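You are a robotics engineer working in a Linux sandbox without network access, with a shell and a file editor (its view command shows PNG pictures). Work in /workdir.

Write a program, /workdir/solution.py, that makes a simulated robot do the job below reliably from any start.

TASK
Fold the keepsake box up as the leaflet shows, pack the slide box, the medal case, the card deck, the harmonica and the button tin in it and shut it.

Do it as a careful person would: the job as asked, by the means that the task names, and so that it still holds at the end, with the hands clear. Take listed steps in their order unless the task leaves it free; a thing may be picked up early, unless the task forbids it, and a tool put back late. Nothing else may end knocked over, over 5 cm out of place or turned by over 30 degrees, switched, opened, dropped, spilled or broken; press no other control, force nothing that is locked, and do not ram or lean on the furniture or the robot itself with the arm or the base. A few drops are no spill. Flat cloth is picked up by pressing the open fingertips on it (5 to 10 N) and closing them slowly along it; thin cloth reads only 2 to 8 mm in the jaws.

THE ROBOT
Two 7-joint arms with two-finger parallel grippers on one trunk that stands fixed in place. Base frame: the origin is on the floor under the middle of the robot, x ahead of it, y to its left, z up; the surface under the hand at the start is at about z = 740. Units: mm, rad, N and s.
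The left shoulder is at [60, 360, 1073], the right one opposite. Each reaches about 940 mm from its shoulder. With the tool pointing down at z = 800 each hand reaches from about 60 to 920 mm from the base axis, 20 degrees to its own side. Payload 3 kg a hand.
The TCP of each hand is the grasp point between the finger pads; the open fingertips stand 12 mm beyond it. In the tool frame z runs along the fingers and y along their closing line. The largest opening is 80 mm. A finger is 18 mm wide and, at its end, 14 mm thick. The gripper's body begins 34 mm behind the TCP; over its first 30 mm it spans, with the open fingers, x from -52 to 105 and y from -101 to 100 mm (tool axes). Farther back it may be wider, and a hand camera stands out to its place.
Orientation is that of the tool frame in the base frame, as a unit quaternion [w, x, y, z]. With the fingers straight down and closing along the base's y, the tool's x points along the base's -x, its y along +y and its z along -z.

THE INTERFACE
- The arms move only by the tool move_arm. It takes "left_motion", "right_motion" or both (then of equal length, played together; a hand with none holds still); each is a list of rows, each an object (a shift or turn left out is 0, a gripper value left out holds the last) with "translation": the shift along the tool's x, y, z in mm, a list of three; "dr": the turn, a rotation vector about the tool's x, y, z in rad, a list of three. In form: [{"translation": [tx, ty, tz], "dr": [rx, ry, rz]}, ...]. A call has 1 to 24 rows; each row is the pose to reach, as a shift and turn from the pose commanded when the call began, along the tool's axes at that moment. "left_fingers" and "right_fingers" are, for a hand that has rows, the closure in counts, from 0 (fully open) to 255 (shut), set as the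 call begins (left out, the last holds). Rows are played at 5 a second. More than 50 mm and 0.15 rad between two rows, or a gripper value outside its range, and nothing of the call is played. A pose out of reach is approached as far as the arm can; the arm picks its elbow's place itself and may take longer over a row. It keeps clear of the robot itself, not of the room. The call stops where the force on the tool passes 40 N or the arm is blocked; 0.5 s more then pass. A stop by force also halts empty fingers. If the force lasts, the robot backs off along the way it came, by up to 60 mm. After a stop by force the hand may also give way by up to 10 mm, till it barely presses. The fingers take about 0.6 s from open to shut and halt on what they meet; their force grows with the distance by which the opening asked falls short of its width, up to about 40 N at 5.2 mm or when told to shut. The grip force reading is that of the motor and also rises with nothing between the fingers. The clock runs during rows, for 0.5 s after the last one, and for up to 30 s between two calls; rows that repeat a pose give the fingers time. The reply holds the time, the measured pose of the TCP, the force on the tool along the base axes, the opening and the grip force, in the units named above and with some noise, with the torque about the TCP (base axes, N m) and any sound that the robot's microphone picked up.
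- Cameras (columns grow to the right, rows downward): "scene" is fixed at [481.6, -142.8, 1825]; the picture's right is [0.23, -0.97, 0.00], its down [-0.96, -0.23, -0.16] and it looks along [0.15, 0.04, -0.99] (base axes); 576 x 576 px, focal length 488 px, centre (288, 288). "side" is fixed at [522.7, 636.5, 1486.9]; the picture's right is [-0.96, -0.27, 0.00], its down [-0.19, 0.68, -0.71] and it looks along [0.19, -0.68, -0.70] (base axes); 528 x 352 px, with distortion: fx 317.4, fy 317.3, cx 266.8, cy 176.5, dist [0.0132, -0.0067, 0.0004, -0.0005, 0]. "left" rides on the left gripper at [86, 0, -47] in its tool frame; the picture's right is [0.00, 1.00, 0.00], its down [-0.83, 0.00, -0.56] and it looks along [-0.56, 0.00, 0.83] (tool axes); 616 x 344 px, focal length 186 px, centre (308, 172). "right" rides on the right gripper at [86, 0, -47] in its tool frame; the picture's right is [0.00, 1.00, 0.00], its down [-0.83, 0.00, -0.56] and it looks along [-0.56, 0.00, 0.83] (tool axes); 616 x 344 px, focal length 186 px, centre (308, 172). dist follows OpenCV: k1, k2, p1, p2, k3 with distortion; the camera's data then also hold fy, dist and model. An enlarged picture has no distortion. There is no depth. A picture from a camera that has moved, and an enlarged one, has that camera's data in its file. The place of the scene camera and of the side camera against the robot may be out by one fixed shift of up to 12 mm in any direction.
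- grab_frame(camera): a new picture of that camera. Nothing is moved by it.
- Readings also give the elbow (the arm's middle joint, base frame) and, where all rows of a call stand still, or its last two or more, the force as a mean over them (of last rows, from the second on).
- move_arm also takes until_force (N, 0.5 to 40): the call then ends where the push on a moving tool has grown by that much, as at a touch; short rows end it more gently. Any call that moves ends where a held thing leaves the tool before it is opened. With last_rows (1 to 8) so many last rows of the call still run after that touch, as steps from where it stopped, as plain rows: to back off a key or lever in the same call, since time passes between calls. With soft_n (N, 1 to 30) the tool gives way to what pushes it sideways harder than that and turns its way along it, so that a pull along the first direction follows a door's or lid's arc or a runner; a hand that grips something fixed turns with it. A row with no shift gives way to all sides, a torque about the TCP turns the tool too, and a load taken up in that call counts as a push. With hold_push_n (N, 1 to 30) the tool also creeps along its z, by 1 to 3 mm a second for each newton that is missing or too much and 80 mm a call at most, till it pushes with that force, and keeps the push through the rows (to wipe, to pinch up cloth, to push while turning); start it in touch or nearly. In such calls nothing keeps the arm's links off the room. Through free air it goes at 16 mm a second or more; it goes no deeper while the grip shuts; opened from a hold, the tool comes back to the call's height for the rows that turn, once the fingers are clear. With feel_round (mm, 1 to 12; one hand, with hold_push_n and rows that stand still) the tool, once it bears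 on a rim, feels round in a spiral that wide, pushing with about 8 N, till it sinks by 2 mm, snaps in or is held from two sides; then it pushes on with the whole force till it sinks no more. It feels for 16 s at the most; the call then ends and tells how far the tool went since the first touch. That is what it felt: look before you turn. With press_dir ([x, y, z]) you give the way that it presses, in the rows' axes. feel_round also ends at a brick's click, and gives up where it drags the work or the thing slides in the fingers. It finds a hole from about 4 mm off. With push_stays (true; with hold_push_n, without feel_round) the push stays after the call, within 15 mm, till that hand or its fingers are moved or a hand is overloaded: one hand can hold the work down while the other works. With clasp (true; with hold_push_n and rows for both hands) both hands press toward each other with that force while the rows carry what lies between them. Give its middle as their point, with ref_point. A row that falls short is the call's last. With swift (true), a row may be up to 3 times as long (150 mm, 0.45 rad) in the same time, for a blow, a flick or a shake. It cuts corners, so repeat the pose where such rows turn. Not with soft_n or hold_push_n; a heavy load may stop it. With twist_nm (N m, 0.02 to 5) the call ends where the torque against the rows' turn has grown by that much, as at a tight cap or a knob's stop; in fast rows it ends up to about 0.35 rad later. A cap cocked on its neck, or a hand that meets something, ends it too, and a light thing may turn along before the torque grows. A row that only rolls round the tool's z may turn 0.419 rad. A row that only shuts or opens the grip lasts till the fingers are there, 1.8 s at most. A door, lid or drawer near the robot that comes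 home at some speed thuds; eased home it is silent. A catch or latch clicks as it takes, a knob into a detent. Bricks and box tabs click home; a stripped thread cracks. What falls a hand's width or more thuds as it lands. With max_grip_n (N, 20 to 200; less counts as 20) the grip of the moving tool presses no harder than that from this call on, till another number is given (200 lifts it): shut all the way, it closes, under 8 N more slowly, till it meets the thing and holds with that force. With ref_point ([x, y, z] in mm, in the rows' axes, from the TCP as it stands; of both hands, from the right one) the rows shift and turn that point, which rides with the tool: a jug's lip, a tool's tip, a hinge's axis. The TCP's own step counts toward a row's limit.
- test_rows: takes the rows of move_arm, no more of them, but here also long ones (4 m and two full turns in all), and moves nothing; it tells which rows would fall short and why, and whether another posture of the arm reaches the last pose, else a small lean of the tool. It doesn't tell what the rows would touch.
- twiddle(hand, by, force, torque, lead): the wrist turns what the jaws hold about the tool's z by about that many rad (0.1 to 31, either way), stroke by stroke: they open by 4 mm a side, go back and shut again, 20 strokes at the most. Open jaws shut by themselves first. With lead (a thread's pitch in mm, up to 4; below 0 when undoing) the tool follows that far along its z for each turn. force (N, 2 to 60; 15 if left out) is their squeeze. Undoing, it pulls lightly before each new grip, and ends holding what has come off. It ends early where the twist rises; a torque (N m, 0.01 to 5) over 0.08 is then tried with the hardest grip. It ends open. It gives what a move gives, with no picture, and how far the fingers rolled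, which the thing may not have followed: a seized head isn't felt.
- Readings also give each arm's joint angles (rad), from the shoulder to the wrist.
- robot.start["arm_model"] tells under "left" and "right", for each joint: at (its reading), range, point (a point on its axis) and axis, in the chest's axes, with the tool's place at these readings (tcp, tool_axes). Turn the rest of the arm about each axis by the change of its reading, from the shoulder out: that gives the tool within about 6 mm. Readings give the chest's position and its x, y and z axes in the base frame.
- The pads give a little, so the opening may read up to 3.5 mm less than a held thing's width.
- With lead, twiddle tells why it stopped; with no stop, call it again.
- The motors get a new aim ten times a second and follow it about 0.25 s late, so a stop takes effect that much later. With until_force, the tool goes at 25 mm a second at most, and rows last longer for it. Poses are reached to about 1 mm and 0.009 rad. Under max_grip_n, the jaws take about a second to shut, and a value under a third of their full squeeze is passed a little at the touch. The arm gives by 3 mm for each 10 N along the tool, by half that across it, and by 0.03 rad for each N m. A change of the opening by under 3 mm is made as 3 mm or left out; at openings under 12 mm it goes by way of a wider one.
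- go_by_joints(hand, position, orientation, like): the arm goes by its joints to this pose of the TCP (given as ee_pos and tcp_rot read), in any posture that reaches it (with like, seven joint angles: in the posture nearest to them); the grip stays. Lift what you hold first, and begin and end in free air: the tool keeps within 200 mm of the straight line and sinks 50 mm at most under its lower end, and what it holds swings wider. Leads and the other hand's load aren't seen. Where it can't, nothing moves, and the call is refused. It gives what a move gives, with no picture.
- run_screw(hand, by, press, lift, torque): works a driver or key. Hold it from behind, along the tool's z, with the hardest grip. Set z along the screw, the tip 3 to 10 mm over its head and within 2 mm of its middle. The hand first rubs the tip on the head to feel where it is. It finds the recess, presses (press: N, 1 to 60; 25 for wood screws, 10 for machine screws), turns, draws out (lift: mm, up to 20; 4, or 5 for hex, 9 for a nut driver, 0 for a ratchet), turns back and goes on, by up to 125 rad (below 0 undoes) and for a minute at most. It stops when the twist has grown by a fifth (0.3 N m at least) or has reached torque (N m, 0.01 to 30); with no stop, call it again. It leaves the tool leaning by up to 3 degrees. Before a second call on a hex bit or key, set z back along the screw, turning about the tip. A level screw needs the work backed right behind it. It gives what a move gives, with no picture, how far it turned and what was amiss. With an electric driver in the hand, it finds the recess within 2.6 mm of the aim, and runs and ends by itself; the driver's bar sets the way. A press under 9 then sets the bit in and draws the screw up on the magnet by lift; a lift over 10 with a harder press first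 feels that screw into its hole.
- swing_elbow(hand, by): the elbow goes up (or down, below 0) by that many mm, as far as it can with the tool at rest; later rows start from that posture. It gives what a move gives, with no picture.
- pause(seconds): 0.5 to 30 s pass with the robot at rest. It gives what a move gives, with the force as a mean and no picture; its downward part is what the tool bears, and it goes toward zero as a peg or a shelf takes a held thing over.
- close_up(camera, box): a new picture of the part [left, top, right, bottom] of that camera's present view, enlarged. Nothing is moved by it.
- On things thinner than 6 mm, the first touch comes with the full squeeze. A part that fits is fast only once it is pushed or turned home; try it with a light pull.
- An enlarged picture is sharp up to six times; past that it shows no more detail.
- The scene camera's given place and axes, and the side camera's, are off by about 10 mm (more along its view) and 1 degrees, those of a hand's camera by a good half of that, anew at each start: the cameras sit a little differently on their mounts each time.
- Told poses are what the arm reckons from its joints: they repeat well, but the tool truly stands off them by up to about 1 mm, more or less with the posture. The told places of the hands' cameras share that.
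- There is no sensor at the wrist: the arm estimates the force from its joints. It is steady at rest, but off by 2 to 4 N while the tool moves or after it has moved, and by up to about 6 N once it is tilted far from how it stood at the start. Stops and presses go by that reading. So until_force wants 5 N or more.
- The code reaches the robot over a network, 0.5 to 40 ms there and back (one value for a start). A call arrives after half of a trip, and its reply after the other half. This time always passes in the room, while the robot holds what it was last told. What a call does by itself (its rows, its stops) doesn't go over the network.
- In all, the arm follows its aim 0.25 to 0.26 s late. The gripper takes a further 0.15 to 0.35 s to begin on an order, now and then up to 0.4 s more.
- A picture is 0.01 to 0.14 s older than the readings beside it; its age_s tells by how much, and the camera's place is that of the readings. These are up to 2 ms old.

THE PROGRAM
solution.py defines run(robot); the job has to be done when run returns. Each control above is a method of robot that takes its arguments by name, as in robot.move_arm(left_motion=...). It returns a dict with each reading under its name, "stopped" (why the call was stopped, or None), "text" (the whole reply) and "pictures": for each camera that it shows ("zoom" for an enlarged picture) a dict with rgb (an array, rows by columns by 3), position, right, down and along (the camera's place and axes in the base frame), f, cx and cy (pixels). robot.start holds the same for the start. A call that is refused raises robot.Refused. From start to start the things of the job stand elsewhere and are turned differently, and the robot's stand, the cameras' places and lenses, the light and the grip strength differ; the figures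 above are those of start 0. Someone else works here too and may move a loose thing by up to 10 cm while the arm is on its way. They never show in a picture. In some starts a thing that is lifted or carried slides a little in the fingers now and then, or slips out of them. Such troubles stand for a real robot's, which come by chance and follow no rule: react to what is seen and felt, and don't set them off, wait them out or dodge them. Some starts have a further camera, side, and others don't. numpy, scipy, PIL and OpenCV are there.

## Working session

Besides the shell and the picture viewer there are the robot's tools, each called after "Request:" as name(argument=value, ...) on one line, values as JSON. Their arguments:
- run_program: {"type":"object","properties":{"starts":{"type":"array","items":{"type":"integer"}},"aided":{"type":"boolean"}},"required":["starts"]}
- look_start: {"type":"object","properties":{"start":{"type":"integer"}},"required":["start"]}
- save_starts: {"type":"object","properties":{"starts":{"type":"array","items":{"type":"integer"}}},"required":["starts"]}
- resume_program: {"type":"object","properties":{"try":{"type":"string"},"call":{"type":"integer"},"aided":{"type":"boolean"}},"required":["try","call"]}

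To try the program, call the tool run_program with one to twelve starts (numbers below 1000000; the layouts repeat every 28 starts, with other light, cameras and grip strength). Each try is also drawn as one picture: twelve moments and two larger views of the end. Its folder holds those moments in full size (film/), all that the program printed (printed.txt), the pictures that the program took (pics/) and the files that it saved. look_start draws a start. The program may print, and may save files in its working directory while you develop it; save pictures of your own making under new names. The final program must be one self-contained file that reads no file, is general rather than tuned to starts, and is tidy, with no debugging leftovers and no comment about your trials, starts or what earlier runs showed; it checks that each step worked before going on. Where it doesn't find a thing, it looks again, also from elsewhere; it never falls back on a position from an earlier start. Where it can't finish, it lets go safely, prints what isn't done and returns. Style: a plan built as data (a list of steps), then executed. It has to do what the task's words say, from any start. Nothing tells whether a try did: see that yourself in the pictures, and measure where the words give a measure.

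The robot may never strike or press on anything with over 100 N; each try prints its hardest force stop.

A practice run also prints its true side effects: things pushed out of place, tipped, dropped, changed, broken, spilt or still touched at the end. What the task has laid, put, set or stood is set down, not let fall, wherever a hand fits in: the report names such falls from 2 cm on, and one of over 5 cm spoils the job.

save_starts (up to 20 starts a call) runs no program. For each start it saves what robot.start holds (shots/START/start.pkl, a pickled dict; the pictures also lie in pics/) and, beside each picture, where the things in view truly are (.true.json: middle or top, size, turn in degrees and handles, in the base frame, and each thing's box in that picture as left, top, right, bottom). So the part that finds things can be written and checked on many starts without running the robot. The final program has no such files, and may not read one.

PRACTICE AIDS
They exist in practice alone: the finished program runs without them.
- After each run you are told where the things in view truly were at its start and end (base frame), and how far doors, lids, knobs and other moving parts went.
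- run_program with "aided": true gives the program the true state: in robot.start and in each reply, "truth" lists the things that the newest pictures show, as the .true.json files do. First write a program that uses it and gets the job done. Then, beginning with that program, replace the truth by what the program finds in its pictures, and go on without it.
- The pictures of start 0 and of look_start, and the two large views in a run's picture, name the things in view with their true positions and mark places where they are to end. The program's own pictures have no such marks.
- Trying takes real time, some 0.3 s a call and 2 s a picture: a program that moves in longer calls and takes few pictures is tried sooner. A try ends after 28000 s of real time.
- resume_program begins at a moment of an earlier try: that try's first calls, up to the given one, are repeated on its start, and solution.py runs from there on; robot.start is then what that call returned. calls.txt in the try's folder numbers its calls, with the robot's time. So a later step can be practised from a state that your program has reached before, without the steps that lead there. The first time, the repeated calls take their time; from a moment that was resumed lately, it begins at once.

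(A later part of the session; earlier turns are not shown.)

Request:
run_program(starts=[67,89,93,87,115,113,114,116,118,120,124,125], aided=true)

```text
start 67: the program ran to its end; ended at 1814 s after 1348 calls; force stops 2, the hardest at 46 N; side effects: none; picture: runs/103_start67/film.png
truly, at the start (base frame, mm): keepsake box middle [648.0, -28.0, 741.0], turned 12.0 degrees; slide box middle [778.0, 350.0, 750.0], turned 24.0 degrees; keepsake box inside top [647.0, -26.0, 743.0], turned 12.0 degrees; medal case middle [816.0, 471.0, 750.0], turned 131.0 degrees; card deck middle [936.0, -364.0, 749.0], turned -176.0 degrees; harmonica middle [667.0, -432.0, 749.0], turned 163.0 degrees; button tin middle [753.0, -316.0, 750.0], turned -52.0 degrees; keepsake box left front ear middle [550.0, -183.0, 741.0], turned to -0.0 degrees (shut 90.0, open 0.0); keepsake box lid middle [595.0, 226.0, 741.0], turned to -0.0 degrees (shut 90.0, open 0.0); keepsake box left lid wing middle [479.0, 206.0, 741.0], turned to 0.0 degrees (shut 90.0, open 0.0); keepsake box left side middle [523.0, -53.0, 741.0], turned to 0.0 degrees (shut 90.0, open 0.0); keepsake box back wall middle [621.0, 102.0, 741.0], turned to -0.0 degrees (shut 90.0, open 0.0); keepsake box lid flap middle [570.0, 346.0, 741.0], turned to 0.0 degrees (shut 90.0, open 0.0); keepsake box inner wall middle [686.0, -213.0, 741.0], turned to 0.0 degrees (shut 90.0, open 0.0); keepsake box wall top middle [680.0, -185.0, 741.0], turned to -0.0 degrees (shut 90.0, open 0.0); keepsake box front wall middle [675.0, -157.0, 741.0], turned to -0.0 degrees (shut 90.0, open 0.0)
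truly, at the end (base frame, mm): keepsake box middle [619.0, -214.0, 741.0], turned 0.0 degrees; slide box middle [660.0, -252.0, 753.0], turned -90.0 degrees; keepsake box inside top [619.0, -212.0, 743.0], turned 0.0 degrees; medal case middle [663.0, -170.0, 753.0], turned 90.0 degrees; card deck middle [580.0, -247.0, 752.0], turned 179.0 degrees; harmonica middle [585.0, -142.0, 752.0], turned 179.0 degrees; button tin middle [581.0, -188.0, 753.0], turned 38.0 degrees; keepsake box left front ear middle [546.0, -317.0, 767.0], turned to 89.6 degrees (shut 90.0, open 0.0); keepsake box left side middle [518.0, -213.0, 767.0], turned to 89.4 degrees (shut 90.0, open 0.0); keepsake box left lid wing middle [524.0, -209.0, 771.0], turned to 94.2 degrees (shut 90.0, open 0.0); keepsake box wall top middle [619.0, -317.0, 793.0], turned to 88.8 degrees (shut 90.0, open 0.0); keepsake box front wall middle [619.0, -321.0, 767.0], turned to 89.4 degrees (shut 90.0, open 0.0); keepsake box inner wall middle [619.0, -313.0, 768.0], turned to 90.4 degrees (shut 90.0, open 0.0); keepsake box lid flap middle [619.0, -309.0, 769.0], turned to 86.6 degrees (shut 90.0, open 0.0); keepsake box lid middle [619.0, -207.0, 791.0], turned to 93.1 degrees (shut 90.0, open 0.0); keepsake box right front ear middle [691.0, -318.0, 767.0], turned to 89.6 degrees (shut 90.0, open 0.0)
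truly, parts that move: keepsake box left front ear turns from 90 (shut) to 0 (open) degrees: -0 at the start, -74.9 to 143.5 on the way, 89.6 at the end; keepsake box lid turns from 90 (shut) to 0 (open) degrees: -0 at the start, -2 to 93.1 on the way, 93.1 at the end; keepsake box left lid wing turns from 90 (shut) to 0 (open) degrees: 0 at the start, 0 to 161.3 on the way, 94.2 at the end; keepsake box left side turns from 90 (shut) to 0 (open) degrees: 0 at the start, 0 to 161.3 on the way, 89.4 at the end; keepsake box back wall turns from 90 (shut) to 0 (open) degrees: -0 at the start, -0.3 to 90.5 on the way, 87.6 at the end; keepsake box lid flap turns from 90 (shut) to 0 (open) degrees: 0 at the start, 0 to 106.1 on the way, 86.6 at the end; keepsake box inner wall turns from 90 (shut) to 0 (open) degrees: 0 at the start, -6.2 to 105.1 on the way, 90.4 at the end; keepsake box wall top turns from 90 (shut) to 0 (open) degrees: -0 at the start, -0.2 to 104.4 on the way, 88.8 at the end
DONE call 1348 t 1814 real 2993

start 89: the program ran to its end; ended at 1735 s after 1321 calls; force stops 3, the hardest at 41 N; side effects: none; picture: runs/103_start89/film.png
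truly, at the start (base frame, mm): keepsake box middle [604.0, -97.0, 741.0], turned -6.0 degrees; slide box middle [520.0, 317.0, 750.0], turned -32.0 degrees; keepsake box inside top [604.0, -95.0, 743.0], turned -6.0 degrees; medal case middle [684.0, 371.0, 750.0], turned -71.0 degrees; card deck middle [502.0, -373.0, 749.0], turned -84.0 degrees; harmonica middle [858.0, -383.0, 749.0], turned 59.0 degrees; button tin middle [606.0, -476.0, 750.0], turned -9.0 degrees; keepsake box left front ear middle [464.0, -216.0, 741.0], turned to -0.0 degrees (shut 90.0, open 0.0); keepsake box inner wall middle [585.0, -285.0, 741.0], turned to 0.0 degrees (shut 90.0, open 0.0); keepsake box wall top middle [588.0, -257.0, 741.0], turned to -0.0 degrees (shut 90.0, open 0.0); keepsake box front wall middle [591.0, -228.0, 741.0], turned to -0.0 degrees (shut 90.0, open 0.0); keepsake box lid middle [629.0, 161.0, 741.0], turned to 0.0 degrees (shut 90.0, open 0.0); keepsake box left side middle [477.0, -84.0, 741.0], turned to 0.0 degrees (shut 90.0, open 0.0); keepsake box right lid wing middle [746.0, 153.0, 741.0], turned to 0.0 degrees (shut 90.0, open 0.0); keepsake box back wall middle [616.0, 35.0, 741.0], turned to -0.0 degrees (shut 90.0, open 0.0); keepsake box right back ear middle [743.0, 22.0, 741.0], turned to 0.0 degrees (shut 90.0, open 0.0)
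truly, at the end (base frame, mm): keepsake box middle [625.0, -210.0, 741.0], turned 0.0 degrees; slide box middle [664.0, -249.0, 753.0], turned -90.0 degrees; keepsake box inside top [625.0, -209.0, 743.0], turned 0.0 degrees; medal case middle [668.0, -169.0, 753.0], turned -90.0 degrees; card deck middle [584.0, -246.0, 752.0], turned -180.0 degrees; harmonica middle [589.0, -142.0, 752.0], turned 0.0 degrees; button tin middle [584.0, -185.0, 753.0], turned 81.0 degrees; keepsake box left front ear middle [552.0, -314.0, 767.0], turned to 89.6 degrees (shut 90.0, open 0.0); keepsake box left side middle [523.0, -211.0, 767.0], turned to 89.5 degrees (shut 90.0, open 0.0); keepsake box left lid wing middle [529.0, -207.0, 772.0], turned to 93.2 degrees (shut 90.0, open 0.0); keepsake box wall top middle [625.0, -314.0, 793.0], turned to 90.3 degrees (shut 90.0, open 0.0); keepsake box front wall middle [625.0, -317.0, 767.0], turned to 89.4 degrees (shut 90.0, open 0.0); keepsake box lid flap middle [625.0, -306.0, 771.0], turned to 87.0 degrees (shut 90.0, open 0.0); keepsake box inner wall middle [625.0, -310.0, 767.0], turned to 88.9 degrees (shut 90.0, open 0.0); keepsake box lid middle [624.0, -203.0, 792.0], turned to 92.6 degrees (shut 90.0, open 0.0); keepsake box right front ear middle [697.0, -314.0, 767.0], turned to 89.6 degrees (shut 90.0, open 0.0)
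truly, parts that move: keepsake box left front ear turns from 90 (shut) to 0 (open) degrees: -0 at the start, -72.9 to 144.8 on the way, 89.6 at the end; keepsake box inner wall turns from 90 (shut) to 0 (open) degrees: 0 at the start, -6 to 99.5 on the way, 88.9 at the end; keepsake box wall top turns from 90 (shut) to 0 (open) degrees: -0 at the start, -0.2 to 104.4 on the way, 90.3 at the end; keepsake box front wall turns from 90 (shut) to 0 (open) degrees: -0 at the start, -0.1 to 90.5 on the way, 89.4 at the end; keepsake box lid turns from 90 (shut) to 0 (open) degrees: 0 at the start, -2.1 to 92.6 on the way, 92.6 at the end; keepsake box left side turns from 90 (shut) to 0 (open) degrees: 0 at the start, 0 to 160.7 on the way, 89.5 at the end; keepsake box right lid wing turns from 90 (shut) to 0 (open) degrees: 0 at the start, 0 to 166.9 on the way, 97.1 at the end; keepsake box back wall turns from 90 (shut) to 0 (open) degrees: -0 at the start, -0.2 to 90.5 on the way, 87.6 at the end
DONE call 1321 t 1735 real 2928

start 93: the program ran to its end; ended at 1820 s after 1303 calls; force stops 0; side effects: none; picture: runs/103_start93/film.png
truly, at the start (base frame, mm): keepsake box middle [686.0, -140.0, 741.0], turned 17.0 degrees; slide box middle [682.0, 366.0, 750.0], turned 25.0 degrees; keepsake box inside top [685.0, -138.0, 743.0], turned 17.0 degrees; medal case middle [798.0, 274.0, 750.0], turned -54.0 degrees; card deck middle [608.0, -513.0, 749.0], turned -35.0 degrees; harmonica middle [704.0, -427.0, 749.0], turned 4.0 degrees; button tin middle [855.0, -440.0, 750.0], turned 39.0 degrees; keepsake box left front ear middle [604.0, -304.0, 741.0], turned to -0.0 degrees (shut 90.0, open 0.0); keepsake box left side middle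 [564.0, -178.0, 741.0], turned to 0.0 degrees (shut 90.0, open 0.0); keepsake box wall top middle [734.0, -294.0, 741.0], turned to -0.0 degrees (shut 90.0, open 0.0); keepsake box front wall middle [725.0, -266.0, 741.0], turned to -0.0 degrees (shut 90.0, open 0.0); keepsake box inner wall middle [742.0, -321.0, 741.0], turned to 0.0 degrees (shut 90.0, open 0.0); keepsake box left lid wing middle [495.0, 76.0, 741.0], turned to 0.0 degrees (shut 90.0, open 0.0); keepsake box left back ear middle [525.0, -52.0, 741.0], turned to 0.0 degrees (shut 90.0, open 0.0); keepsake box lid middle [608.0, 107.0, 741.0], turned to 0.0 degrees (shut 90.0, open 0.0); keepsake box lid flap middle [572.0, 224.0, 741.0], turned to 0.0 degrees (shut 90.0, open 0.0)
truly, at the end (base frame, mm): keepsake box middle [618.0, -209.0, 741.0], turned 0.0 degrees; slide box middle [657.0, -247.0, 753.0], turned -91.0 degrees; keepsake box inside top [618.0, -207.0, 743.0], turned 0.0 degrees; medal case middle [661.0, -167.0, 753.0], turned -91.0 degrees; card deck middle [579.0, -242.0, 752.0], turned 0.0 degrees; harmonica middle [583.0, -138.0, 752.0], turned 0.0 degrees; button tin middle [577.0, -182.0, 753.0], turned 125.0 degrees; keepsake box left front ear middle [545.0, -312.0, 767.0], turned to 89.6 degrees (shut 90.0, open 0.0); keepsake box left side middle [516.0, -208.0, 767.0], turned to 89.4 degrees (shut 90.0, open 0.0); keepsake box left lid wing middle [522.0, -205.0, 771.0], turned to 93.8 degrees (shut 90.0, open 0.0); keepsake box wall top middle [618.0, -312.0, 793.0], turned to 89.6 degrees (shut 90.0, open 0.0); keepsake box front wall middle [618.0, -315.0, 767.0], turned to 89.4 degrees (shut 90.0, open 0.0); keepsake box inner wall middle [618.0, -308.0, 767.0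], turned to 89.6 degrees (shut 90.0, open 0.0); keepsake box lid flap middle [618.0, -304.0, 769.0], turned to 86.7 degrees (shut 90.0, open 0.0); keepsake box lid middle [618.0, -202.0, 791.0], turned to 93.0 degrees (shut 90.0, open 0.0); keepsake box right front ear middle [690.0, -312.0, 767.0], turned to 89.6 degrees (shut 90.0, open 0.0)
truly, parts that move: keepsake box left front ear turns from 90 (shut) to 0 (open) degrees: -0 at the start, -76.4 to 146.1 on the way, 89.6 at the end; keepsake box left side turns from 90 (shut) to 0 (open) degrees: 0 at the start, 0 to 161.7 on the way, 89.4 at the end; keepsake box wall top turns from 90 (shut) to 0 (open) degrees: -0 at the start, -0.2 to 105.4 on the way, 89.6 at the end; keepsake box front wall turns from 90 (shut) to 0 (open) degrees: -0 at the start, -0 to 90.5 on the way, 89.4 at the end; keepsake box inner wall turns from 90 (shut) to 0 (open) degrees: 0 at the start, -6.4 to 104.3 on the way, 89.6 at the end; keepsake box left lid wing turns from 90 (shut) to 0 (open) degrees: 0 at the start, 0 to 160.7 on the way, 93.8 at the end; keepsake box left back ear turns from 90 (shut) to 0 (open) degrees: 0 at the start, -76.9 to 150.9 on the way, 89.5 at the end; keepsake box lid turns from 90 (shut) to 0 (open) degrees: 0 at the start, -1.9 to 93 on the way, 93 at the end
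DONE call 1303 t 1820 real 3018

start 87: the program ran to its end; ended at 1812 s after 1384 calls; force stops 5, the hardest at 46 N; side effects: none; picture: runs/103_start87/film.png
truly, at the start (base frame, mm): keepsake box middle [671.0, 14.0, 741.0], turned -13.0 degrees; slide box middle [556.0, 502.0, 750.0], turned 146.0 degrees; keepsake box inside top [671.0, 16.0, 743.0], turned -13.0 degrees; medal case middle [727.0, 562.0, 750.0], turned -13.0 degrees; card deck middle [598.0, -293.0, 749.0], turned -10.0 degrees; harmonica middle [734.0, -314.0, 749.0], turned 112.0 degrees; button tin middle [853.0, -152.0, 750.0], turned -177.0 degrees; keepsake box left lid wing middle [615.0, 296.0, 741.0], turned to 0.0 degrees (shut 90.0, open 0.0); keepsake box inner wall middle [629.0, -171.0, 741.0], turned to 0.0 degrees (shut 90.0, open 0.0); keepsake box wall top middle [635.0, -143.0, 741.0], turned to -0.0 degrees (shut 90.0, open 0.0); keepsake box left front ear middle [518.0, -87.0, 741.0], turned to -0.0 degrees (shut 90.0, open 0.0); keepsake box front wall middle [642.0, -115.0, 741.0], turned to -0.0 degrees (shut 90.0, open 0.0); keepsake box left back ear middle [576.0, 171.0, 741.0], turned to 0.0 degrees (shut 90.0, open 0.0); keepsake box lid middle [728.0, 267.0, 741.0], turned to 0.0 degrees (shut 90.0, open 0.0); keepsake box lid flap middle [755.0, 387.0, 741.0], turned to 0.0 degrees (shut 90.0, open 0.0); keepsake box right front ear middle [765.0, -143.0, 741.0], turned to -0.0 degrees (shut 90.0, open 0.0)
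truly, at the end (base frame, mm): keepsake box middle [622.0, -210.0, 741.0], turned -1.0 degrees; slide box middle [660.0, -248.0, 753.0], turned 90.0 degrees; keepsake box inside top [622.0, -209.0, 743.0], turned -1.0 degrees; medal case middle [665.0, -168.0, 753.0], turned -91.0 degrees; card deck middle [582.0, -243.0, 752.0], turned -1.0 degrees; harmonica middle [592.0, -139.0, 752.0], turned 179.0 degrees; button tin middle [580.0, -184.0, 753.0], turned -87.0 degrees; keepsake box left front ear middle [548.0, -313.0, 767.0], turned to 89.6 degrees (shut 90.0, open 0.0); keepsake box left side middle [520.0, -209.0, 767.0], turned to 89.3 degrees (shut 90.0, open 0.0); keepsake box left lid wing middle [527.0, -205.0, 771.0], turned to 94.8 degrees (shut 90.0, open 0.0); keepsake box wall top middle [621.0, -314.0, 793.0], turned to 89.6 degrees (shut 90.0, open 0.0); keepsake box front wall middle [620.0, -317.0, 767.0], turned to 89.4 degrees (shut 90.0, open 0.0); keepsake box inner wall middle [621.0, -310.0, 767.0], turned to 89.6 degrees (shut 90.0, open 0.0); keepsake box lid flap middle [621.0, -306.0, 769.0], turned to 86.7 degrees (shut 90.0, open 0.0); keepsake box lid middle [622.0, -203.0, 791.0], turned to 93.0 degrees (shut 90.0, open 0.0); keepsake box right front ear middle [693.0, -315.0, 767.0], turned to 89.6 degrees (shut 90.0, open 0.0)
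truly, parts that move: keepsake box left lid wing turns from 90 (shut) to 0 (open) degrees: 0 at the start, 0 to 162.8 on the way, 94.8 at the end; keepsake box inner wall turns from 90 (shut) to 0 (open) degrees: 0 at the start, -6.2 to 104.9 on the way, 89.6 at the end; keepsake box wall top turns from 90 (shut) to 0 (open) degrees: -0 at the start, -0.2 to 103.8 on the way, 89.6 at the end; keepsake box left front ear turns from 90 (shut) to 0 (open) degrees: -0 at the start, -76.7 to 145.7 on the way, 89.6 at the end; keepsake box front wall turns from 90 (shut) to 0 (open) degrees: -0 at the start, -0.1 to 90.5 on the way, 89.4 at the end; keepsake box left back ear turns from 90 (shut) to 0 (open) degrees: 0 at the start, -77.2 to 153.1 on the way, 89.5 at the end; keepsake box lid turns from 90 (shut) to 0 (open) degrees: 0 at the start, -2 to 93 on the way, 93 at the end; keepsake box lid flap turns from 90 (shut) to 0 (open) degrees: 0 at the start, 0 to 110.9 on the way, 86.7 at the end
DONE call 1384 t 1812 real 2935

start 115: the program ran to its end; ended at 1849 s after 1428 calls; force stops 3, the hardest at 45 N; side effects: none; picture: runs/103_start115/film.png
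truly, at the start (base frame, mm): keepsake box middle [671.0, 14.0, 741.0], turned -13.0 degrees; slide box middle [556.0, 502.0, 750.0], turned 146.0 degrees; keepsake box inside top [671.0, 16.0, 743.0], turned -13.0 degrees; medal case middle [727.0, 562.0, 750.0], turned -13.0 degrees; card deck middle [598.0, -293.0, 749.0], turned -10.0 degrees; harmonica middle [734.0, -314.0, 749.0], turned 112.0 degrees; button tin middle [853.0, -152.0, 750.0], turned -177.0 degrees; keepsake box inner wall middle [629.0, -171.0, 741.0], turned to 0.0 degrees (shut 90.0, open 0.0); keepsake box wall top middle [635.0, -143.0, 741.0], turned to -0.0 degrees (shut 90.0, open 0.0); keepsake box left front ear middle [518.0, -87.0, 741.0], turned to -0.0 degrees (shut 90.0, open 0.0); keepsake box front wall middle [642.0, -115.0, 741.0], turned to -0.0 degrees (shut 90.0, open 0.0); keepsake box left back ear middle [576.0, 171.0, 741.0], turned to 0.0 degrees (shut 90.0, open 0.0); keepsake box left lid wing middle [615.0, 296.0, 741.0], turned to 0.0 degrees (shut 90.0, open 0.0); keepsake box back wall middle [700.0, 143.0, 741.0], turned to -0.0 degrees (shut 90.0, open 0.0); keepsake box lid middle [728.0, 267.0, 741.0], turned to 0.0 degrees (shut 90.0, open 0.0); keepsake box left side middle [547.0, 42.0, 741.0], turned to 0.0 degrees (shut 90.0, open 0.0)
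truly, at the end (base frame, mm): keepsake box middle [623.0, -220.0, 741.0], turned -1.0 degrees; slide box middle [665.0, -256.0, 753.0], turned 88.0 degrees; medal case middle [667.0, -177.0, 753.0], turned -91.0 degrees; card deck middle [583.0, -252.0, 752.0], turned -1.0 degrees; harmonica middle [590.0, -149.0, 752.0], turned 178.0 degrees; button tin middle [582.0, -193.0, 753.0], turned -87.0 degrees; keepsake box left front ear middle [549.0, -323.0, 767.0], turned to 89.6 degrees (shut 90.0, open 0.0); keepsake box left side middle [521.0, -219.0, 767.0], turned to 89.6 degrees (shut 90.0, open 0.0); keepsake box left lid wing middle [527.0, -215.0, 771.0], turned to 93.6 degrees (shut 90.0, open 0.0); keepsake box wall top middle [621.0, -324.0, 793.0], turned to 89.7 degrees (shut 90.0, open 0.0); keepsake box front wall middle [621.0, -327.0, 767.0], turned to 89.4 degrees (shut 90.0, open 0.0); keepsake box lid flap middle [621.0, -316.0, 770.0], turned to 86.9 degrees (shut 90.0, open 0.0); keepsake box inner wall middle [621.0, -320.0, 767.0], turned to 89.5 degrees (shut 90.0, open 0.0); keepsake box lid middle [623.0, -213.0, 792.0], turned to 92.8 degrees (shut 90.0, open 0.0); keepsake box right front ear middle [693.0, -325.0, 767.0], turned to 89.6 degrees (shut 90.0, open 0.0); keepsake box left back ear middle [551.0, -116.0, 767.0], turned to 89.4 degrees (shut 90.0, open 0.0)
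truly, parts that move: keepsake box inner wall turns from 90 (shut) to 0 (open) degrees: 0 at the start, -6.1 to 99.9 on the way, 89.5 at the end; keepsake box wall top turns from 90 (shut) to 0 (open) degrees: -0 at the start, -0.2 to 103.7 on the way, 89.7 at the end; keepsake box left front ear turns from 90 (shut) to 0 (open) degrees: -0 at the start, -76.3 to 143.9 on the way, 89.6 at the end; keepsake box front wall turns from 90 (shut) to 0 (open) degrees: -0 at the start, -0.1 to 90.5 on the way, 89.4 at the end; keepsake box left back ear turns from 90 (shut) to 0 (open) degrees: 0 at the start, -76.7 to 150.1 on the way, 89.4 at the end; keepsake box left lid wing turns from 90 (shut) to 0 (open) degrees: 0 at the start, 0 to 160.7 on the way, 93.6 at the end; keepsake box back wall turns from 90 (shut) to 0 (open) degrees: -0 at the start, -0.2 to 90.5 on the way, 87.6 at the end; keepsake box lid turns from 90 (shut) to 0 (open) degrees: 0 at the start, -1.8 to 92.8 on the way, 92.8 at the end
DONE call 1428 t 1849 real 3081

start 113: the program ran to its end; ended at 1889 s after 1356 calls; force stops 2, the hardest at 45 N; side effects: none; picture: runs/103_start113/film.png
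truly, at the start (base frame, mm): keepsake box middle [689.0, -36.0, 741.0], turned 12.0 degrees; slide box middle [917.0, 278.0, 750.0], turned 58.0 degrees; keepsake box inside top [689.0, -34.0, 743.0], turned 12.0 degrees; medal case middle [760.0, 401.0, 750.0], turned 126.0 degrees; card deck middle [915.0, -325.0, 749.0], turned -56.0 degrees; harmonica middle [703.0, -341.0, 749.0], turned 74.0 degrees; button tin middle [820.0, -409.0, 750.0], turned 87.0 degrees; keepsake box left back ear middle [538.0, 66.0, 741.0], turned to 0.0 degrees (shut 90.0, open 0.0); keepsake box left lid wing middle [520.0, 196.0, 741.0], turned to 0.0 degrees (shut 90.0, open 0.0); keepsake box back wall middle [662.0, 93.0, 741.0], turned to -0.0 degrees (shut 90.0, open 0.0); keepsake box lid middle [635.0, 217.0, 741.0], turned to 0.0 degrees (shut 90.0, open 0.0); keepsake box left side middle [565.0, -63.0, 741.0], turned to 0.0 degrees (shut 90.0, open 0.0); keepsake box lid flap middle [610.0, 337.0, 741.0], turned to 0.0 degrees (shut 90.0, open 0.0); keepsake box right lid wing middle [749.0, 245.0, 741.0], turned to 0.0 degrees (shut 90.0, open 0.0); keepsake box right back ear middle [786.0, 119.0, 741.0], turned to 0.0 degrees (shut 90.0, open 0.0); keepsake box left front ear middle [593.0, -192.0, 741.0], turned to -0.0 degrees (shut 90.0, open 0.0)
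truly, at the end (base frame, mm): keepsake box middle [655.0, -211.0, 741.0], turned 0.0 degrees; slide box middle [695.0, -252.0, 753.0], turned -90.0 degrees; keepsake box inside top [655.0, -210.0, 743.0], turned 0.0 degrees; medal case middle [698.0, -170.0, 753.0], turned 90.0 degrees; card deck middle [617.0, -247.0, 752.0], turned 1.0 degrees; harmonica middle [619.0, -142.0, 752.0], turned 1.0 degrees; button tin middle [615.0, -186.0, 753.0], turned 178.0 degrees; keepsake box left front ear middle [583.0, -315.0, 767.0], turned to 89.6 degrees (shut 90.0, open 0.0); keepsake box left side middle [553.0, -212.0, 767.0], turned to 89.4 degrees (shut 90.0, open 0.0); keepsake box left lid wing middle [559.0, -208.0, 771.0], turned to 92.1 degrees (shut 90.0, open 0.0); keepsake box wall top middle [656.0, -315.0, 792.0], turned to 91.5 degrees (shut 90.0, open 0.0); keepsake box front wall middle [656.0, -318.0, 767.0], turned to 89.4 degrees (shut 90.0, open 0.0); keepsake box inner wall middle [656.0, -311.0, 767.0], turned to 87.7 degrees (shut 90.0, open 0.0); keepsake box lid flap middle [655.0, -307.0, 769.0], turned to 86.8 degrees (shut 90.0, open 0.0); keepsake box lid middle [655.0, -204.0, 792.0], turned to 93.0 degrees (shut 90.0, open 0.0); keepsake box left back ear middle [581.0, -108.0, 767.0], turned to 89.4 degrees (shut 90.0, open 0.0)
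truly, parts that move: keepsake box left back ear turns from 90 (shut) to 0 (open) degrees: 0 at the start, -74.5 to 151.5 on the way, 89.4 at the end; keepsake box left lid wing turns from 90 (shut) to 0 (open) degrees: 0 at the start, 0 to 157.7 on the way, 92.1 at the end; keepsake box back wall turns from 90 (shut) to 0 (open) degrees: -0 at the start, -0.3 to 90.5 on the way, 87.6 at the end; keepsake box lid turns from 90 (shut) to 0 (open) degrees: 0 at the start, -2.2 to 93 on the way, 93 at the end; keepsake box left side turns from 90 (shut) to 0 (open) degrees: 0 at the start, 0 to 161 on the way, 89.4 at the end; keepsake box lid flap turns from 90 (shut) to 0 (open) degrees: 0 at the start, 0 to 103.4 on the way, 86.8 at the end; keepsake box right lid wing turns from 90 (shut) to 0 (open) degrees: 0 at the start, 0 to 164.4 on the way, 95.9 at the end; keepsake box right back ear turns from 90 (shut) to 0 (open) degrees: 0 at the start, -77.4 to 151.5 on the way, 89.5 at the end
DONE call 1356 t 1889 real 3087

start 114: the program ran to its end; ended at 1847 s after 1386 calls; force stops 3, the hardest at 43 N; side effects: none; picture: runs/103_start114/film.png
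truly, at the start (base frame, mm): keepsake box middle [610.0, -154.0, 741.0], turned 26.0 degrees; slide box middle [736.0, 324.0, 750.0], turned -146.0 degrees; keepsake box inside top [609.0, -152.0, 743.0], turned 26.0 degrees; medal case middle [879.0, 244.0, 750.0], turned -155.0 degrees; card deck middle [602.0, -518.0, 749.0], turned -129.0 degrees; harmonica middle [862.0, -377.0, 749.0], turned -111.0 degrees; button tin middle [717.0, -435.0, 750.0], turned -92.0 degrees; keepsake box right lid wing middle [599.0, 134.0, 741.0], turned to 0.0 degrees (shut 90.0, open 0.0); keepsake box left front ear middle [554.0, -329.0, 741.0], turned to 0.0 degrees (shut 90.0, open 0.0); keepsake box left side middle [496.0, -210.0, 741.0], turned to 0.0 degrees (shut 90.0, open 0.0); keepsake box right back ear middle [666.0, 20.0, 741.0], turned to 0.0 degrees (shut 90.0, open 0.0); keepsake box lid middle [495.0, 79.0, 741.0], turned to 0.0 degrees (shut 90.0, open 0.0); keepsake box front wall middle [668.0, -273.0, 741.0], turned to -0.0 degrees (shut 90.0, open 0.0); keepsake box lid flap middle [441.0, 189.0, 741.0], turned to 0.0 degrees (shut 90.0, open 0.0); keepsake box left back ear middle [438.0, -92.0, 741.0], turned to 0.0 degrees (shut 90.0, open 0.0); keepsake box wall top middle [681.0, -298.0, 741.0], turned to -0.0 degrees (shut 90.0, open 0.0)
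truly, at the end (base frame, mm): keepsake box middle [624.0, -210.0, 741.0], turned 0.0 degrees; slide box middle [663.0, -251.0, 753.0], turned 90.0 degrees; keepsake box inside top [624.0, -209.0, 743.0], turned 0.0 degrees; medal case middle [667.0, -168.0, 753.0], turned 89.0 degrees; card deck middle [584.0, -244.0, 752.0], turned -180.0 degrees; harmonica middle [590.0, -141.0, 752.0], turned 180.0 degrees; button tin middle [583.0, -184.0, 753.0], turned -2.0 degrees; keepsake box left front ear middle [552.0, -313.0, 766.0], turned to 89.6 degrees (shut 90.0, open 0.0); keepsake box left side middle [523.0, -210.0, 767.0], turned to 91.2 degrees (shut 90.0, open 0.0); keepsake box left lid wing middle [528.0, -206.0, 771.0], turned to 90.9 degrees (shut 90.0, open 0.0); keepsake box wall top middle [624.0, -314.0, 793.0], turned to 89.4 degrees (shut 90.0, open 0.0); keepsake box front wall middle [624.0, -317.0, 767.0], turned to 89.4 degrees (shut 90.0, open 0.0); keepsake box inner wall middle [624.0, -310.0, 768.0], turned to 89.8 degrees (shut 90.0, open 0.0); keepsake box lid flap middle [624.0, -306.0, 769.0], turned to 86.7 degrees (shut 90.0, open 0.0); keepsake box lid middle [624.0, -203.0, 791.0], turned to 93.0 degrees (shut 90.0, open 0.0); keepsake box right front ear middle [696.0, -314.0, 767.0], turned to 89.6 degrees (shut 90.0, open 0.0)
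truly, parts that move: keepsake box right lid wing turns from 90 (shut) to 0 (open) degrees: 0 at the start, 0 to 164.9 on the way, 96 at the end; keepsake box left front ear turns from 90 (shut) to 0 (open) degrees: 0 at the start, -74.9 to 145 on the way, 89.6 at the end; keepsake box left side turns from 90 (shut) to 0 (open) degrees: 0 at the start, 0 to 161.2 on the way, 91.2 at the end; keepsake box right back ear turns from 90 (shut) to 0 (open) degrees: 0 at the start, -77.2 to 148.2 on the way, 89.5 at the end; keepsake box lid turns from 90 (shut) to 0 (open) degrees: 0 at the start, -2.2 to 93 on the way, 93 at the end; keepsake box front wall turns from 90 (shut) to 0 (open) degrees: -0 at the start, -0.1 to 90.6 on the way, 89.4 at the end; keepsake box lid flap turns from 90 (shut) to 0 (open) degrees: 0 at the start, 0 to 106.1 on the way, 86.7 at the end; keepsake box left back ear turns from 90 (shut) to 0 (open) degrees: 0 at the start, -75.3 to 151.8 on the way, 89.5 at the end
DONE call 1386 t 1847 real 3104

start 116: the program ran to its end; ended at 1781 s after 1325 calls; force stops 4, the hardest at 42 N; side effects: none; picture: runs/103_start116/film.png
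truly, at the start (base frame, mm): keepsake box middle [668.0, -31.0, 741.0], turned 21.0 degrees; slide box middle [533.0, 497.0, 750.0], turned -84.0 degrees; keepsake box inside top [667.0, -30.0, 743.0], turned 21.0 degrees; medal case middle [787.0, 420.0, 750.0], turned 131.0 degrees; card deck middle [508.0, -417.0, 749.0], turned -95.0 degrees; harmonica middle [592.0, -393.0, 749.0], turned -106.0 degrees; button tin middle [616.0, -288.0, 750.0], turned -158.0 degrees; keepsake box left front ear middle [596.0, -200.0, 741.0], turned to -0.0 degrees (shut 90.0, open 0.0); keepsake box left side middle [549.0, -77.0, 741.0], turned to 0.0 degrees (shut 90.0, open 0.0); keepsake box front wall middle [715.0, -155.0, 741.0], turned to -0.0 degrees (shut 90.0, open 0.0); keepsake box wall top middle [725.0, -182.0, 741.0], turned to -0.0 degrees (shut 90.0, open 0.0); keepsake box inner wall middle [735.0, -208.0, 741.0], turned to 0.0 degrees (shut 90.0, open 0.0); keepsake box lid middle [576.0, 211.0, 741.0], turned to 0.0 degrees (shut 90.0, open 0.0); keepsake box left lid wing middle [465.0, 173.0, 741.0], turned to 0.0 degrees (shut 90.0, open 0.0); keepsake box lid flap middle [532.0, 325.0, 741.0], turned to 0.0 degrees (shut 90.0, open 0.0); keepsake box left back ear middle [502.0, 47.0, 741.0], turned to 0.0 degrees (shut 90.0, open 0.0)
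truly, at the end (base frame, mm): keepsake box middle [619.0, -219.0, 741.0], turned -1.0 degrees; slide box middle [658.0, -255.0, 753.0], turned -91.0 degrees; keepsake box inside top [619.0, -217.0, 743.0], turned -1.0 degrees; medal case middle [663.0, -175.0, 753.0], turned 89.0 degrees; card deck middle [580.0, -251.0, 752.0], turned 179.0 degrees; harmonica middle [586.0, -148.0, 752.0], turned 180.0 degrees; button tin middle [577.0, -192.0, 753.0], turned -100.0 degrees; keepsake box left front ear middle [545.0, -321.0, 767.0], turned to 89.6 degrees (shut 90.0, open 0.0); keepsake box left side middle [517.0, -217.0, 767.0], turned to 89.3 degrees (shut 90.0, open 0.0); keepsake box left lid wing middle [524.0, -214.0, 772.0], turned to 94.8 degrees (shut 90.0, open 0.0); keepsake box wall top middle [618.0, -322.0, 793.0], turned to 89.6 degrees (shut 90.0, open 0.0); keepsake box front wall middle [618.0, -325.0, 767.0], turned to 89.4 degrees (shut 90.0, open 0.0); keepsake box lid flap middle [618.0, -314.0, 771.0], turned to 87.1 degrees (shut 90.0, open 0.0); keepsake box inner wall middle [618.0, -318.0, 767.0], turned to 89.6 degrees (shut 90.0, open 0.0); keepsake box lid middle [619.0, -211.0, 792.0], turned to 92.6 degrees (shut 90.0, open 0.0); keepsake box right front ear middle [690.0, -323.0, 767.0], turned to 89.6 degrees (shut 90.0, open 0.0)
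truly, parts that move: keepsake box left front ear turns from 90 (shut) to 0 (open) degrees: -0 at the start, -75.3 to 145.5 on the way, 89.6 at the end; keepsake box left side turns from 90 (shut) to 0 (open) degrees: 0 at the start, 0 to 161.4 on the way, 89.3 at the end; keepsake box front wall turns from 90 (shut) to 0 (open) degrees: -0 at the start, -0.1 to 90.6 on the way, 89.4 at the end; keepsake box wall top turns from 90 (shut) to 0 (open) degrees: -0 at the start, -0.2 to 105.9 on the way, 89.6 at the end; keepsake box inner wall turns from 90 (shut) to 0 (open) degrees: 0 at the start, -6.5 to 100.6 on the way, 89.6 at the end; keepsake box lid turns from 90 (shut) to 0 (open) degrees: 0 at the start, -2.2 to 92.6 on the way, 92.6 at the end; keepsake box left lid wing turns from 90 (shut) to 0 (open) degrees: 0 at the start, 0 to 162.7 on the way, 94.8 at the end; keepsake box lid flap turns from 90 (shut) to 0 (open) degrees: 0 at the start, 0 to 109.1 on the way, 87.1 at the end
DONE call 1325 t 1781 real 2997

start 118: the program ran to its end; ended at 1719 s after 1219 calls; force stops 0; side effects: none; picture: runs/103_start118/film.png
truly, at the start (base frame, mm): keepsake box middle [662.0, -60.0, 741.0], turned 18.0 degrees; slide box middle [568.0, 487.0, 750.0], turned 12.0 degrees; keepsake box inside top [662.0, -58.0, 743.0], turned 18.0 degrees; medal case middle [788.0, 392.0, 750.0], turned -133.0 degrees; card deck middle [542.0, -384.0, 749.0], turned -47.0 degrees; harmonica middle [697.0, -488.0, 749.0], turned 52.0 degrees; button tin middle [748.0, -371.0, 750.0], turned -124.0 degrees; keepsake box lid middle [580.0, 186.0, 741.0], turned to 0.0 degrees (shut 90.0, open 0.0); keepsake box left lid wing middle [468.0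, 152.0, 741.0], turned to 0.0 degrees (shut 90.0, open 0.0); keepsake box back wall middle [621.0, 65.0, 741.0], turned to -0.0 degrees (shut 90.0, open 0.0); keepsake box left back ear middle [500.0, 25.0, 741.0], turned to 0.0 degrees (shut 90.0, open 0.0); keepsake box lid flap middle [542.0, 302.0, 741.0], turned to 0.0 degrees (shut 90.0, open 0.0); keepsake box right lid wing middle [691.0, 226.0, 741.0], turned to 0.0 degrees (shut 90.0, open 0.0); keepsake box right back ear middle [741.0, 105.0, 741.0], turned to 0.0 degrees (shut 90.0, open 0.0); keepsake box left front ear middle [584.0, -226.0, 741.0], turned to -0.0 degrees (shut 90.0, open 0.0); keepsake box left side middle [542.0, -100.0, 741.0], turned to 0.0 degrees (shut 90.0, open 0.0)
truly, at the end (base frame, mm): keepsake box middle [620.0, -209.0, 741.0], turned -1.0 degrees; slide box middle [659.0, -248.0, 753.0], turned -91.0 degrees; keepsake box inside top [620.0, -207.0, 743.0], turned -1.0 degrees; medal case middle [663.0, -165.0, 753.0], turned 90.0 degrees; card deck middle [582.0, -242.0, 752.0], turned -1.0 degrees; harmonica middle [587.0, -138.0, 752.0], turned -1.0 degrees; button tin middle [581.0, -181.0, 753.0], turned -34.0 degrees; keepsake box left front ear middle [546.0, -311.0, 767.0], turned to 89.6 degrees (shut 90.0, open 0.0); keepsake box left side middle [518.0, -207.0, 767.0], turned to 89.3 degrees (shut 90.0, open 0.0); keepsake box left lid wing middle [524.0, -204.0, 772.0], turned to 93.6 degrees (shut 90.0, open 0.0); keepsake box wall top middle [618.0, -312.0, 793.0], turned to 89.8 degrees (shut 90.0, open 0.0); keepsake box front wall middle [618.0, -316.0, 767.0], turned to 89.4 degrees (shut 90.0, open 0.0); keepsake box lid flap middle [619.0, -304.0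, 770.0], turned to 87.0 degrees (shut 90.0, open 0.0); keepsake box inner wall middle [618.0, -308.0, 767.0], turned to 89.4 degrees (shut 90.0, open 0.0); keepsake box lid middle [620.0, -202.0, 792.0], turned to 92.7 degrees (shut 90.0, open 0.0); keepsake box right front ear middle [690.0, -313.0, 767.0], turned to 89.6 degrees (shut 90.0, open 0.0)
truly, parts that move: keepsake box lid turns from 90 (shut) to 0 (open) degrees: 0 at the start, -1.9 to 92.7 on the way, 92.7 at the end; keepsake box left lid wing turns from 90 (shut) to 0 (open) degrees: 0 at the start, 0 to 160.7 on the way, 93.6 at the end; keepsake box back wall turns from 90 (shut) to 0 (open) degrees: -0 at the start, -0.2 to 90.5 on the way, 87.6 at the end; keepsake box left back ear turns from 90 (shut) to 0 (open) degrees: 0 at the start, -76.7 to 151.5 on the way, 89.4 at the end; keepsake box lid flap turns from 90 (shut) to 0 (open) degrees: 0 at the start, 0 to 108.1 on the way, 87 at the end; keepsake box right lid wing turns from 90 (shut) to 0 (open) degrees: 0 at the start, 0 to 166.1 on the way, 96.9 at the end; keepsake box right back ear turns from 90 (shut) to 0 (open) degrees: 0 at the start, -77.3 to 150 on the way, 89.5 at the end; keepsake box left front ear turns from 90 (shut) to 0 (open) degrees: -0 at the start, -76.2 to 146.3 on the way, 89.6 at the end
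DONE call 1219 t 1719 real 2894

start 120: the program ran to its end; ended at 1846 s after 1347 calls; force stops 5, the hardest at 43 N; side effects: none; picture: runs/103_start120/film.png
truly, at the start (base frame, mm): keepsake box middle [633.0, -10.0, 741.0], turned 8.0 degrees; slide box middle [917.0, 392.0, 750.0], turned -144.0 degrees; keepsake box inside top [633.0, -8.0, 743.0], turned 8.0 degrees; medal case middle [715.0, 524.0, 750.0], turned 117.0 degrees; card deck middle [579.0, -421.0, 749.0], turned 144.0 degrees; harmonica middle [792.0, -394.0, 749.0], turned 56.0 degrees; button tin middle [554.0, -308.0, 750.0], turned 148.0 degrees; keepsake box left front ear middle [526.0, -159.0, 741.0], turned to -0.0 degrees (shut 90.0, open 0.0); keepsake box inner wall middle [660.0, -197.0, 741.0], turned to 0.0 degrees (shut 90.0, open 0.0); keepsake box back wall middle [614.0, 121.0, 741.0], turned to -0.0 degrees (shut 90.0, open 0.0); keepsake box lid middle [596.0, 247.0, 741.0], turned to 0.0 degrees (shut 90.0, open 0.0); keepsake box wall top middle [656.0, -169.0, 741.0], turned to -0.0 degrees (shut 90.0, open 0.0); keepsake box left lid wing middle [480.0, 234.0, 741.0], turned to 0.0 degrees (shut 90.0, open 0.0); keepsake box left back ear middle [489.0, 103.0, 741.0], turned to 0.0 degrees (shut 90.0, open 0.0); keepsake box front wall middle [652.0, -141.0, 741.0], turned to -0.0 degrees (shut 90.0, open 0.0); keepsake box right lid wing middle [712.0, 267.0, 741.0], turned to 0.0 degrees (shut 90.0, open 0.0)
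truly, at the end (base frame, mm): keepsake box middle [623.0, -215.0, 741.0], turned 0.0 degrees; slide box middle [662.0, -254.0, 753.0], turned 89.0 degrees; medal case middle [667.0, -173.0, 753.0], turned 89.0 degrees; card deck middle [584.0, -248.0, 752.0], turned 180.0 degrees; harmonica middle [588.0, -145.0, 752.0], turned 0.0 degrees; button tin middle [583.0, -188.0, 753.0], turned -123.0 degrees; keepsake box left front ear middle [549.0, -318.0, 767.0], turned to 89.6 degrees (shut 90.0, open 0.0); keepsake box left side middle [521.0, -214.0, 767.0], turned to 89.6 degrees (shut 90.0, open 0.0); keepsake box left lid wing middle [527.0, -211.0, 771.0], turned to 93.7 degrees (shut 90.0, open 0.0); keepsake box wall top middle [622.0, -319.0, 793.0], turned to 90.2 degrees (shut 90.0, open 0.0); keepsake box front wall middle [622.0, -322.0, 767.0], turned to 89.4 degrees (shut 90.0, open 0.0); keepsake box lid flap middle [622.0, -310.0, 770.0], turned to 86.9 degrees (shut 90.0, open 0.0); keepsake box inner wall middle [622.0, -315.0, 767.0], turned to 89.0 degrees (shut 90.0, open 0.0); keepsake box lid middle [623.0, -208.0, 792.0], turned to 92.8 degrees (shut 90.0, open 0.0); keepsake box right front ear middle [694.0, -319.0, 767.0], turned to 89.6 degrees (shut 90.0, open 0.0); keepsake box left back ear middle [550.0, -111.0, 767.0], turned to 89.4 degrees (shut 90.0, open 0.0)
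truly, parts that move: keepsake box left front ear turns from 90 (shut) to 0 (open) degrees: -0 at the start, -75.8 to 146.3 on the way, 89.6 at the end; keepsake box inner wall turns from 90 (shut) to 0 (open) degrees: 0 at the start, -5.8 to 102 on the way, 89 at the end; keepsake box back wall turns from 90 (shut) to 0 (open) degrees: -0 at the start, -0.2 to 90.5 on the way, 87.6 at the end; keepsake box lid turns from 90 (shut) to 0 (open) degrees: 0 at the start, -2.1 to 92.8 on the way, 92.8 at the end; keepsake box wall top turns from 90 (shut) to 0 (open) degrees: -0 at the start, -0.2 to 103.3 on the way, 90.2 at the end; keepsake box left lid wing turns from 90 (shut) to 0 (open) degrees: 0 at the start, 0 to 160.5 on the way, 93.7 at the end; keepsake box left back ear turns from 90 (shut) to 0 (open) degrees: 0 at the start, -76.3 to 152.1 on the way, 89.4 at the end; keepsake box front wall turns from 90 (shut) to 0 (open) degrees: -0 at the start, -0.1 to 90.5 on the way, 89.4 at the end
DONE call 1347 t 1846 real 3108

start 124: the program ran to its end; ended at 1907 s after 1360 calls; force stops 1, the hardest at 41 N; side effects: none; picture: runs/103_start124/film.png
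truly, at the start (base frame, mm): keepsake box middle [708.0, 6.0, 741.0], turned -173.0 degrees; slide box middle [570.0, 421.0, 750.0], turned 119.0 degrees; keepsake box inside top [708.0, 4.0, 743.0], turned -173.0 degrees; medal case middle [722.0, 385.0, 750.0], turned 34.0 degrees; card deck middle [524.0, -358.0, 749.0], turned 102.0 degrees; harmonica middle [511.0, -193.0, 749.0], turned 77.0 degrees; button tin middle [907.0, -398.0, 750.0], turned 85.0 degrees; keepsake box right front ear middle [566.0, 122.0, 741.0], turned to -0.0 degrees (shut 90.0, open 0.0); keepsake box inner wall middle [685.0, 194.0, 741.0], turned to 0.0 degrees (shut 90.0, open 0.0); keepsake box wall top middle [688.0, 166.0, 741.0], turned to -0.0 degrees (shut 90.0, open 0.0); keepsake box right lid wing middle [623.0, -269.0, 741.0], turned to 0.0 degrees (shut 90.0, open 0.0); keepsake box front wall middle [692.0, 137.0, 741.0], turned to -0.0 degrees (shut 90.0, open 0.0); keepsake box lid middle [739.0, -252.0, 741.0], turned to 0.0 degrees (shut 90.0, open 0.0); keepsake box right back ear middle [598.0, -140.0, 741.0], turned to 0.0 degrees (shut 90.0, open 0.0); keepsake box lid flap middle [754.0, -373.0, 741.0], turned to 0.0 degrees (shut 90.0, open 0.0); keepsake box back wall middle [724.0, -126.0, 741.0], turned to -0.0 degrees (shut 90.0, open 0.0)
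truly, at the end (base frame, mm): keepsake box middle [624.0, 214.0, 741.0], turned -180.0 degrees; slide box middle [662.0, 249.0, 753.0], turned 90.0 degrees; keepsake box inside top [624.0, 212.0, 743.0], turned -180.0 degrees; medal case middle [668.0, 170.0, 753.0], turned -90.0 degrees; card deck middle [585.0, 248.0, 752.0], turned 180.0 degrees; harmonica middle [590.0, 144.0, 752.0], turned 0.0 degrees; button tin middle [583.0, 187.0, 753.0], turned 175.0 degrees; keepsake box right front ear middle [551.0, 317.0, 767.0], turned to 89.6 degrees (shut 90.0, open 0.0); keepsake box right side middle [522.0, 213.0, 767.0], turned to 89.7 degrees (shut 90.0, open 0.0); keepsake box right lid wing middle [529.0, 210.0, 771.0], turned to 96.3 degrees (shut 90.0, open 0.0); keepsake box wall top middle [624.0, 317.0, 793.0], turned to 89.9 degrees (shut 90.0, open 0.0); keepsake box front wall middle [624.0, 321.0, 767.0], turned to 89.4 degrees (shut 90.0, open 0.0); keepsake box inner wall middle [624.0, 313.0, 767.0], turned to 89.3 degrees (shut 90.0, open 0.0); keepsake box lid flap middle [624.0, 309.0, 770.0], turned to 86.8 degrees (shut 90.0, open 0.0); keepsake box lid middle [624.0, 207.0, 792.0], turned to 92.9 degrees (shut 90.0, open 0.0); keepsake box left front ear middle [696.0, 317.0, 767.0], turned to 89.6 degrees (shut 90.0, open 0.0)
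truly, parts that move: keepsake box right front ear turns from 90 (shut) to 0 (open) degrees: -0 at the start, -74.4 to 143.4 on the way, 89.6 at the end; keepsake box inner wall turns from 90 (shut) to 0 (open) degrees: 0 at the start, -5.9 to 102.7 on the way, 89.3 at the end; keepsake box wall top turns from 90 (shut) to 0 (open) degrees: -0 at the start, -0.2 to 103 on the way, 89.9 at the end; keepsake box right lid wing turns from 90 (shut) to 0 (open) degrees: 0 at the start, 0 to 165.1 on the way, 96.3 at the end; keepsake box front wall turns from 90 (shut) to 0 (open) degrees: -0 at the start, -0.1 to 90.5 on the way, 89.4 at the end; keepsake box lid turns from 90 (shut) to 0 (open) degrees: 0 at the start, -2.2 to 92.9 on the way, 92.9 at the end; keepsake box right back ear turns from 90 (shut) to 0 (open) degrees: 0 at the start, -74.8 to 149.4 on the way, 89.5 at the end; keepsake box lid flap turns from 90 (shut) to 0 (open) degrees: 0 at the start, 0 to 107.7 on the way, 86.8 at the end
DONE call 1360 t 1907 real 3170

start 125: the program ran to its end; ended at 1903 s after 1478 calls; force stops 2, the hardest at 40 N; side effects: none; picture: runs/103_start125/film.png
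truly, at the start (base frame, mm): keepsake box middle [662.0, -2.0, 741.0], turned 4.0 degrees; slide box middle [644.0, 477.0, 750.0], turned 56.0 degrees; keepsake box inside top [662.0, -1.0, 743.0], turned 4.0 degrees; medal case middle [775.0, 505.0, 750.0], turned -126.0 degrees; card deck middle [663.0, -400.0, 749.0], turned 33.0 degrees; harmonica middle [857.0, -293.0, 749.0], turned -40.0 degrees; button tin middle [776.0, -458.0, 750.0], turned -173.0 degrees; keepsake box lid middle [645.0, 256.0, 741.0], turned to 0.0 degrees (shut 90.0, open 0.0); keepsake box inner wall middle [674.0, -192.0, 741.0], turned to 0.0 degrees (shut 90.0, open 0.0); keepsake box left lid wing middle [528.0, 252.0, 741.0], turned to 0.0 degrees (shut 90.0, open 0.0); keepsake box wall top middle [672.0, -163.0, 741.0], turned to -0.0 degrees (shut 90.0, open 0.0); keepsake box back wall middle [653.0, 130.0, 741.0], turned to -0.0 degrees (shut 90.0, open 0.0); keepsake box right lid wing middle [762.0, 267.0, 741.0], turned to 0.0 degrees (shut 90.0, open 0.0); keepsake box lid flap middle [637.0, 379.0, 741.0], turned to 0.0 degrees (shut 90.0, open 0.0); keepsake box front wall middle [670.0, -134.0, 741.0], turned to -0.0 degrees (shut 90.0, open 0.0); keepsake box left front ear middle [543.0, -143.0, 741.0], turned to -0.0 degrees (shut 90.0, open 0.0)
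truly, at the end (base frame, mm): keepsake box middle [622.0, -209.0, 741.0], turned 0.0 degrees; slide box middle [662.0, -249.0, 753.0], turned -90.0 degrees; keepsake box inside top [622.0, -207.0, 743.0], turned 0.0 degrees; medal case middle [665.0, -167.0, 753.0], turned 89.0 degrees; card deck middle [584.0, -245.0, 752.0], turned 0.0 degrees; harmonica middle [590.0, -139.0, 752.0], turned 0.0 degrees; button tin middle [581.0, -183.0, 753.0], turned -83.0 degrees; keepsake box left front ear middle [549.0, -312.0, 767.0], turned to 89.6 degrees (shut 90.0, open 0.0); keepsake box left side middle [520.0, -209.0, 767.0], turned to 89.8 degrees (shut 90.0, open 0.0); keepsake box left lid wing middle [526.0, -205.0, 771.0], turned to 93.9 degrees (shut 90.0, open 0.0); keepsake box wall top middle [622.0, -313.0, 793.0], turned to 90.1 degrees (shut 90.0, open 0.0); keepsake box front wall middle [622.0, -316.0, 767.0], turned to 89.4 degrees (shut 90.0, open 0.0); keepsake box inner wall middle [622.0, -309.0, 767.0], turned to 89.1 degrees (shut 90.0, open 0.0); keepsake box lid flap middle [622.0, -304.0, 769.0], turned to 86.7 degrees (shut 90.0, open 0.0); keepsake box lid middle [622.0, -202.0, 791.0], turned to 93.1 degrees (shut 90.0, open 0.0); keepsake box right front ear middle [694.0, -313.0, 767.0], turned to 89.6 degrees (shut 90.0, open 0.0)
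truly, parts that move: keepsake box lid turns from 90 (shut) to 0 (open) degrees: 0 at the start, -2.2 to 93.1 on the way, 93.1 at the end; keepsake box inner wall turns from 90 (shut) to 0 (open) degrees: 0 at the start, -6 to 100.4 on the way, 89.1 at the end; keepsake box left lid wing turns from 90 (shut) to 0 (open) degrees: 0 at the start, 0 to 161.3 on the way, 93.9 at the end; keepsake box wall top turns from 90 (shut) to 0 (open) degrees: -0 at the start, -0.2 to 104.1 on the way, 90.1 at the end; keepsake box back wall turns from 90 (shut) to 0 (open) degrees: -0 at the start, -0.4 to 90.5 on the way, 87.6 at the end; keepsake box right lid wing turns from 90 (shut) to 0 (open) degrees: 0 at the start, 0 to 162.5 on the way, 95.5 at the end; keepsake box lid flap turns from 90 (shut) to 0 (open) degrees: 0 at the start, 0 to 110 on the way, 86.7 at the end; keepsake box front wall turns from 90 (shut) to 0 (open) degrees: -0 at the start, -0.1 to 90.5 on the way, 89.4 at the end
DONE call 1478 t 1903 real 3088
```

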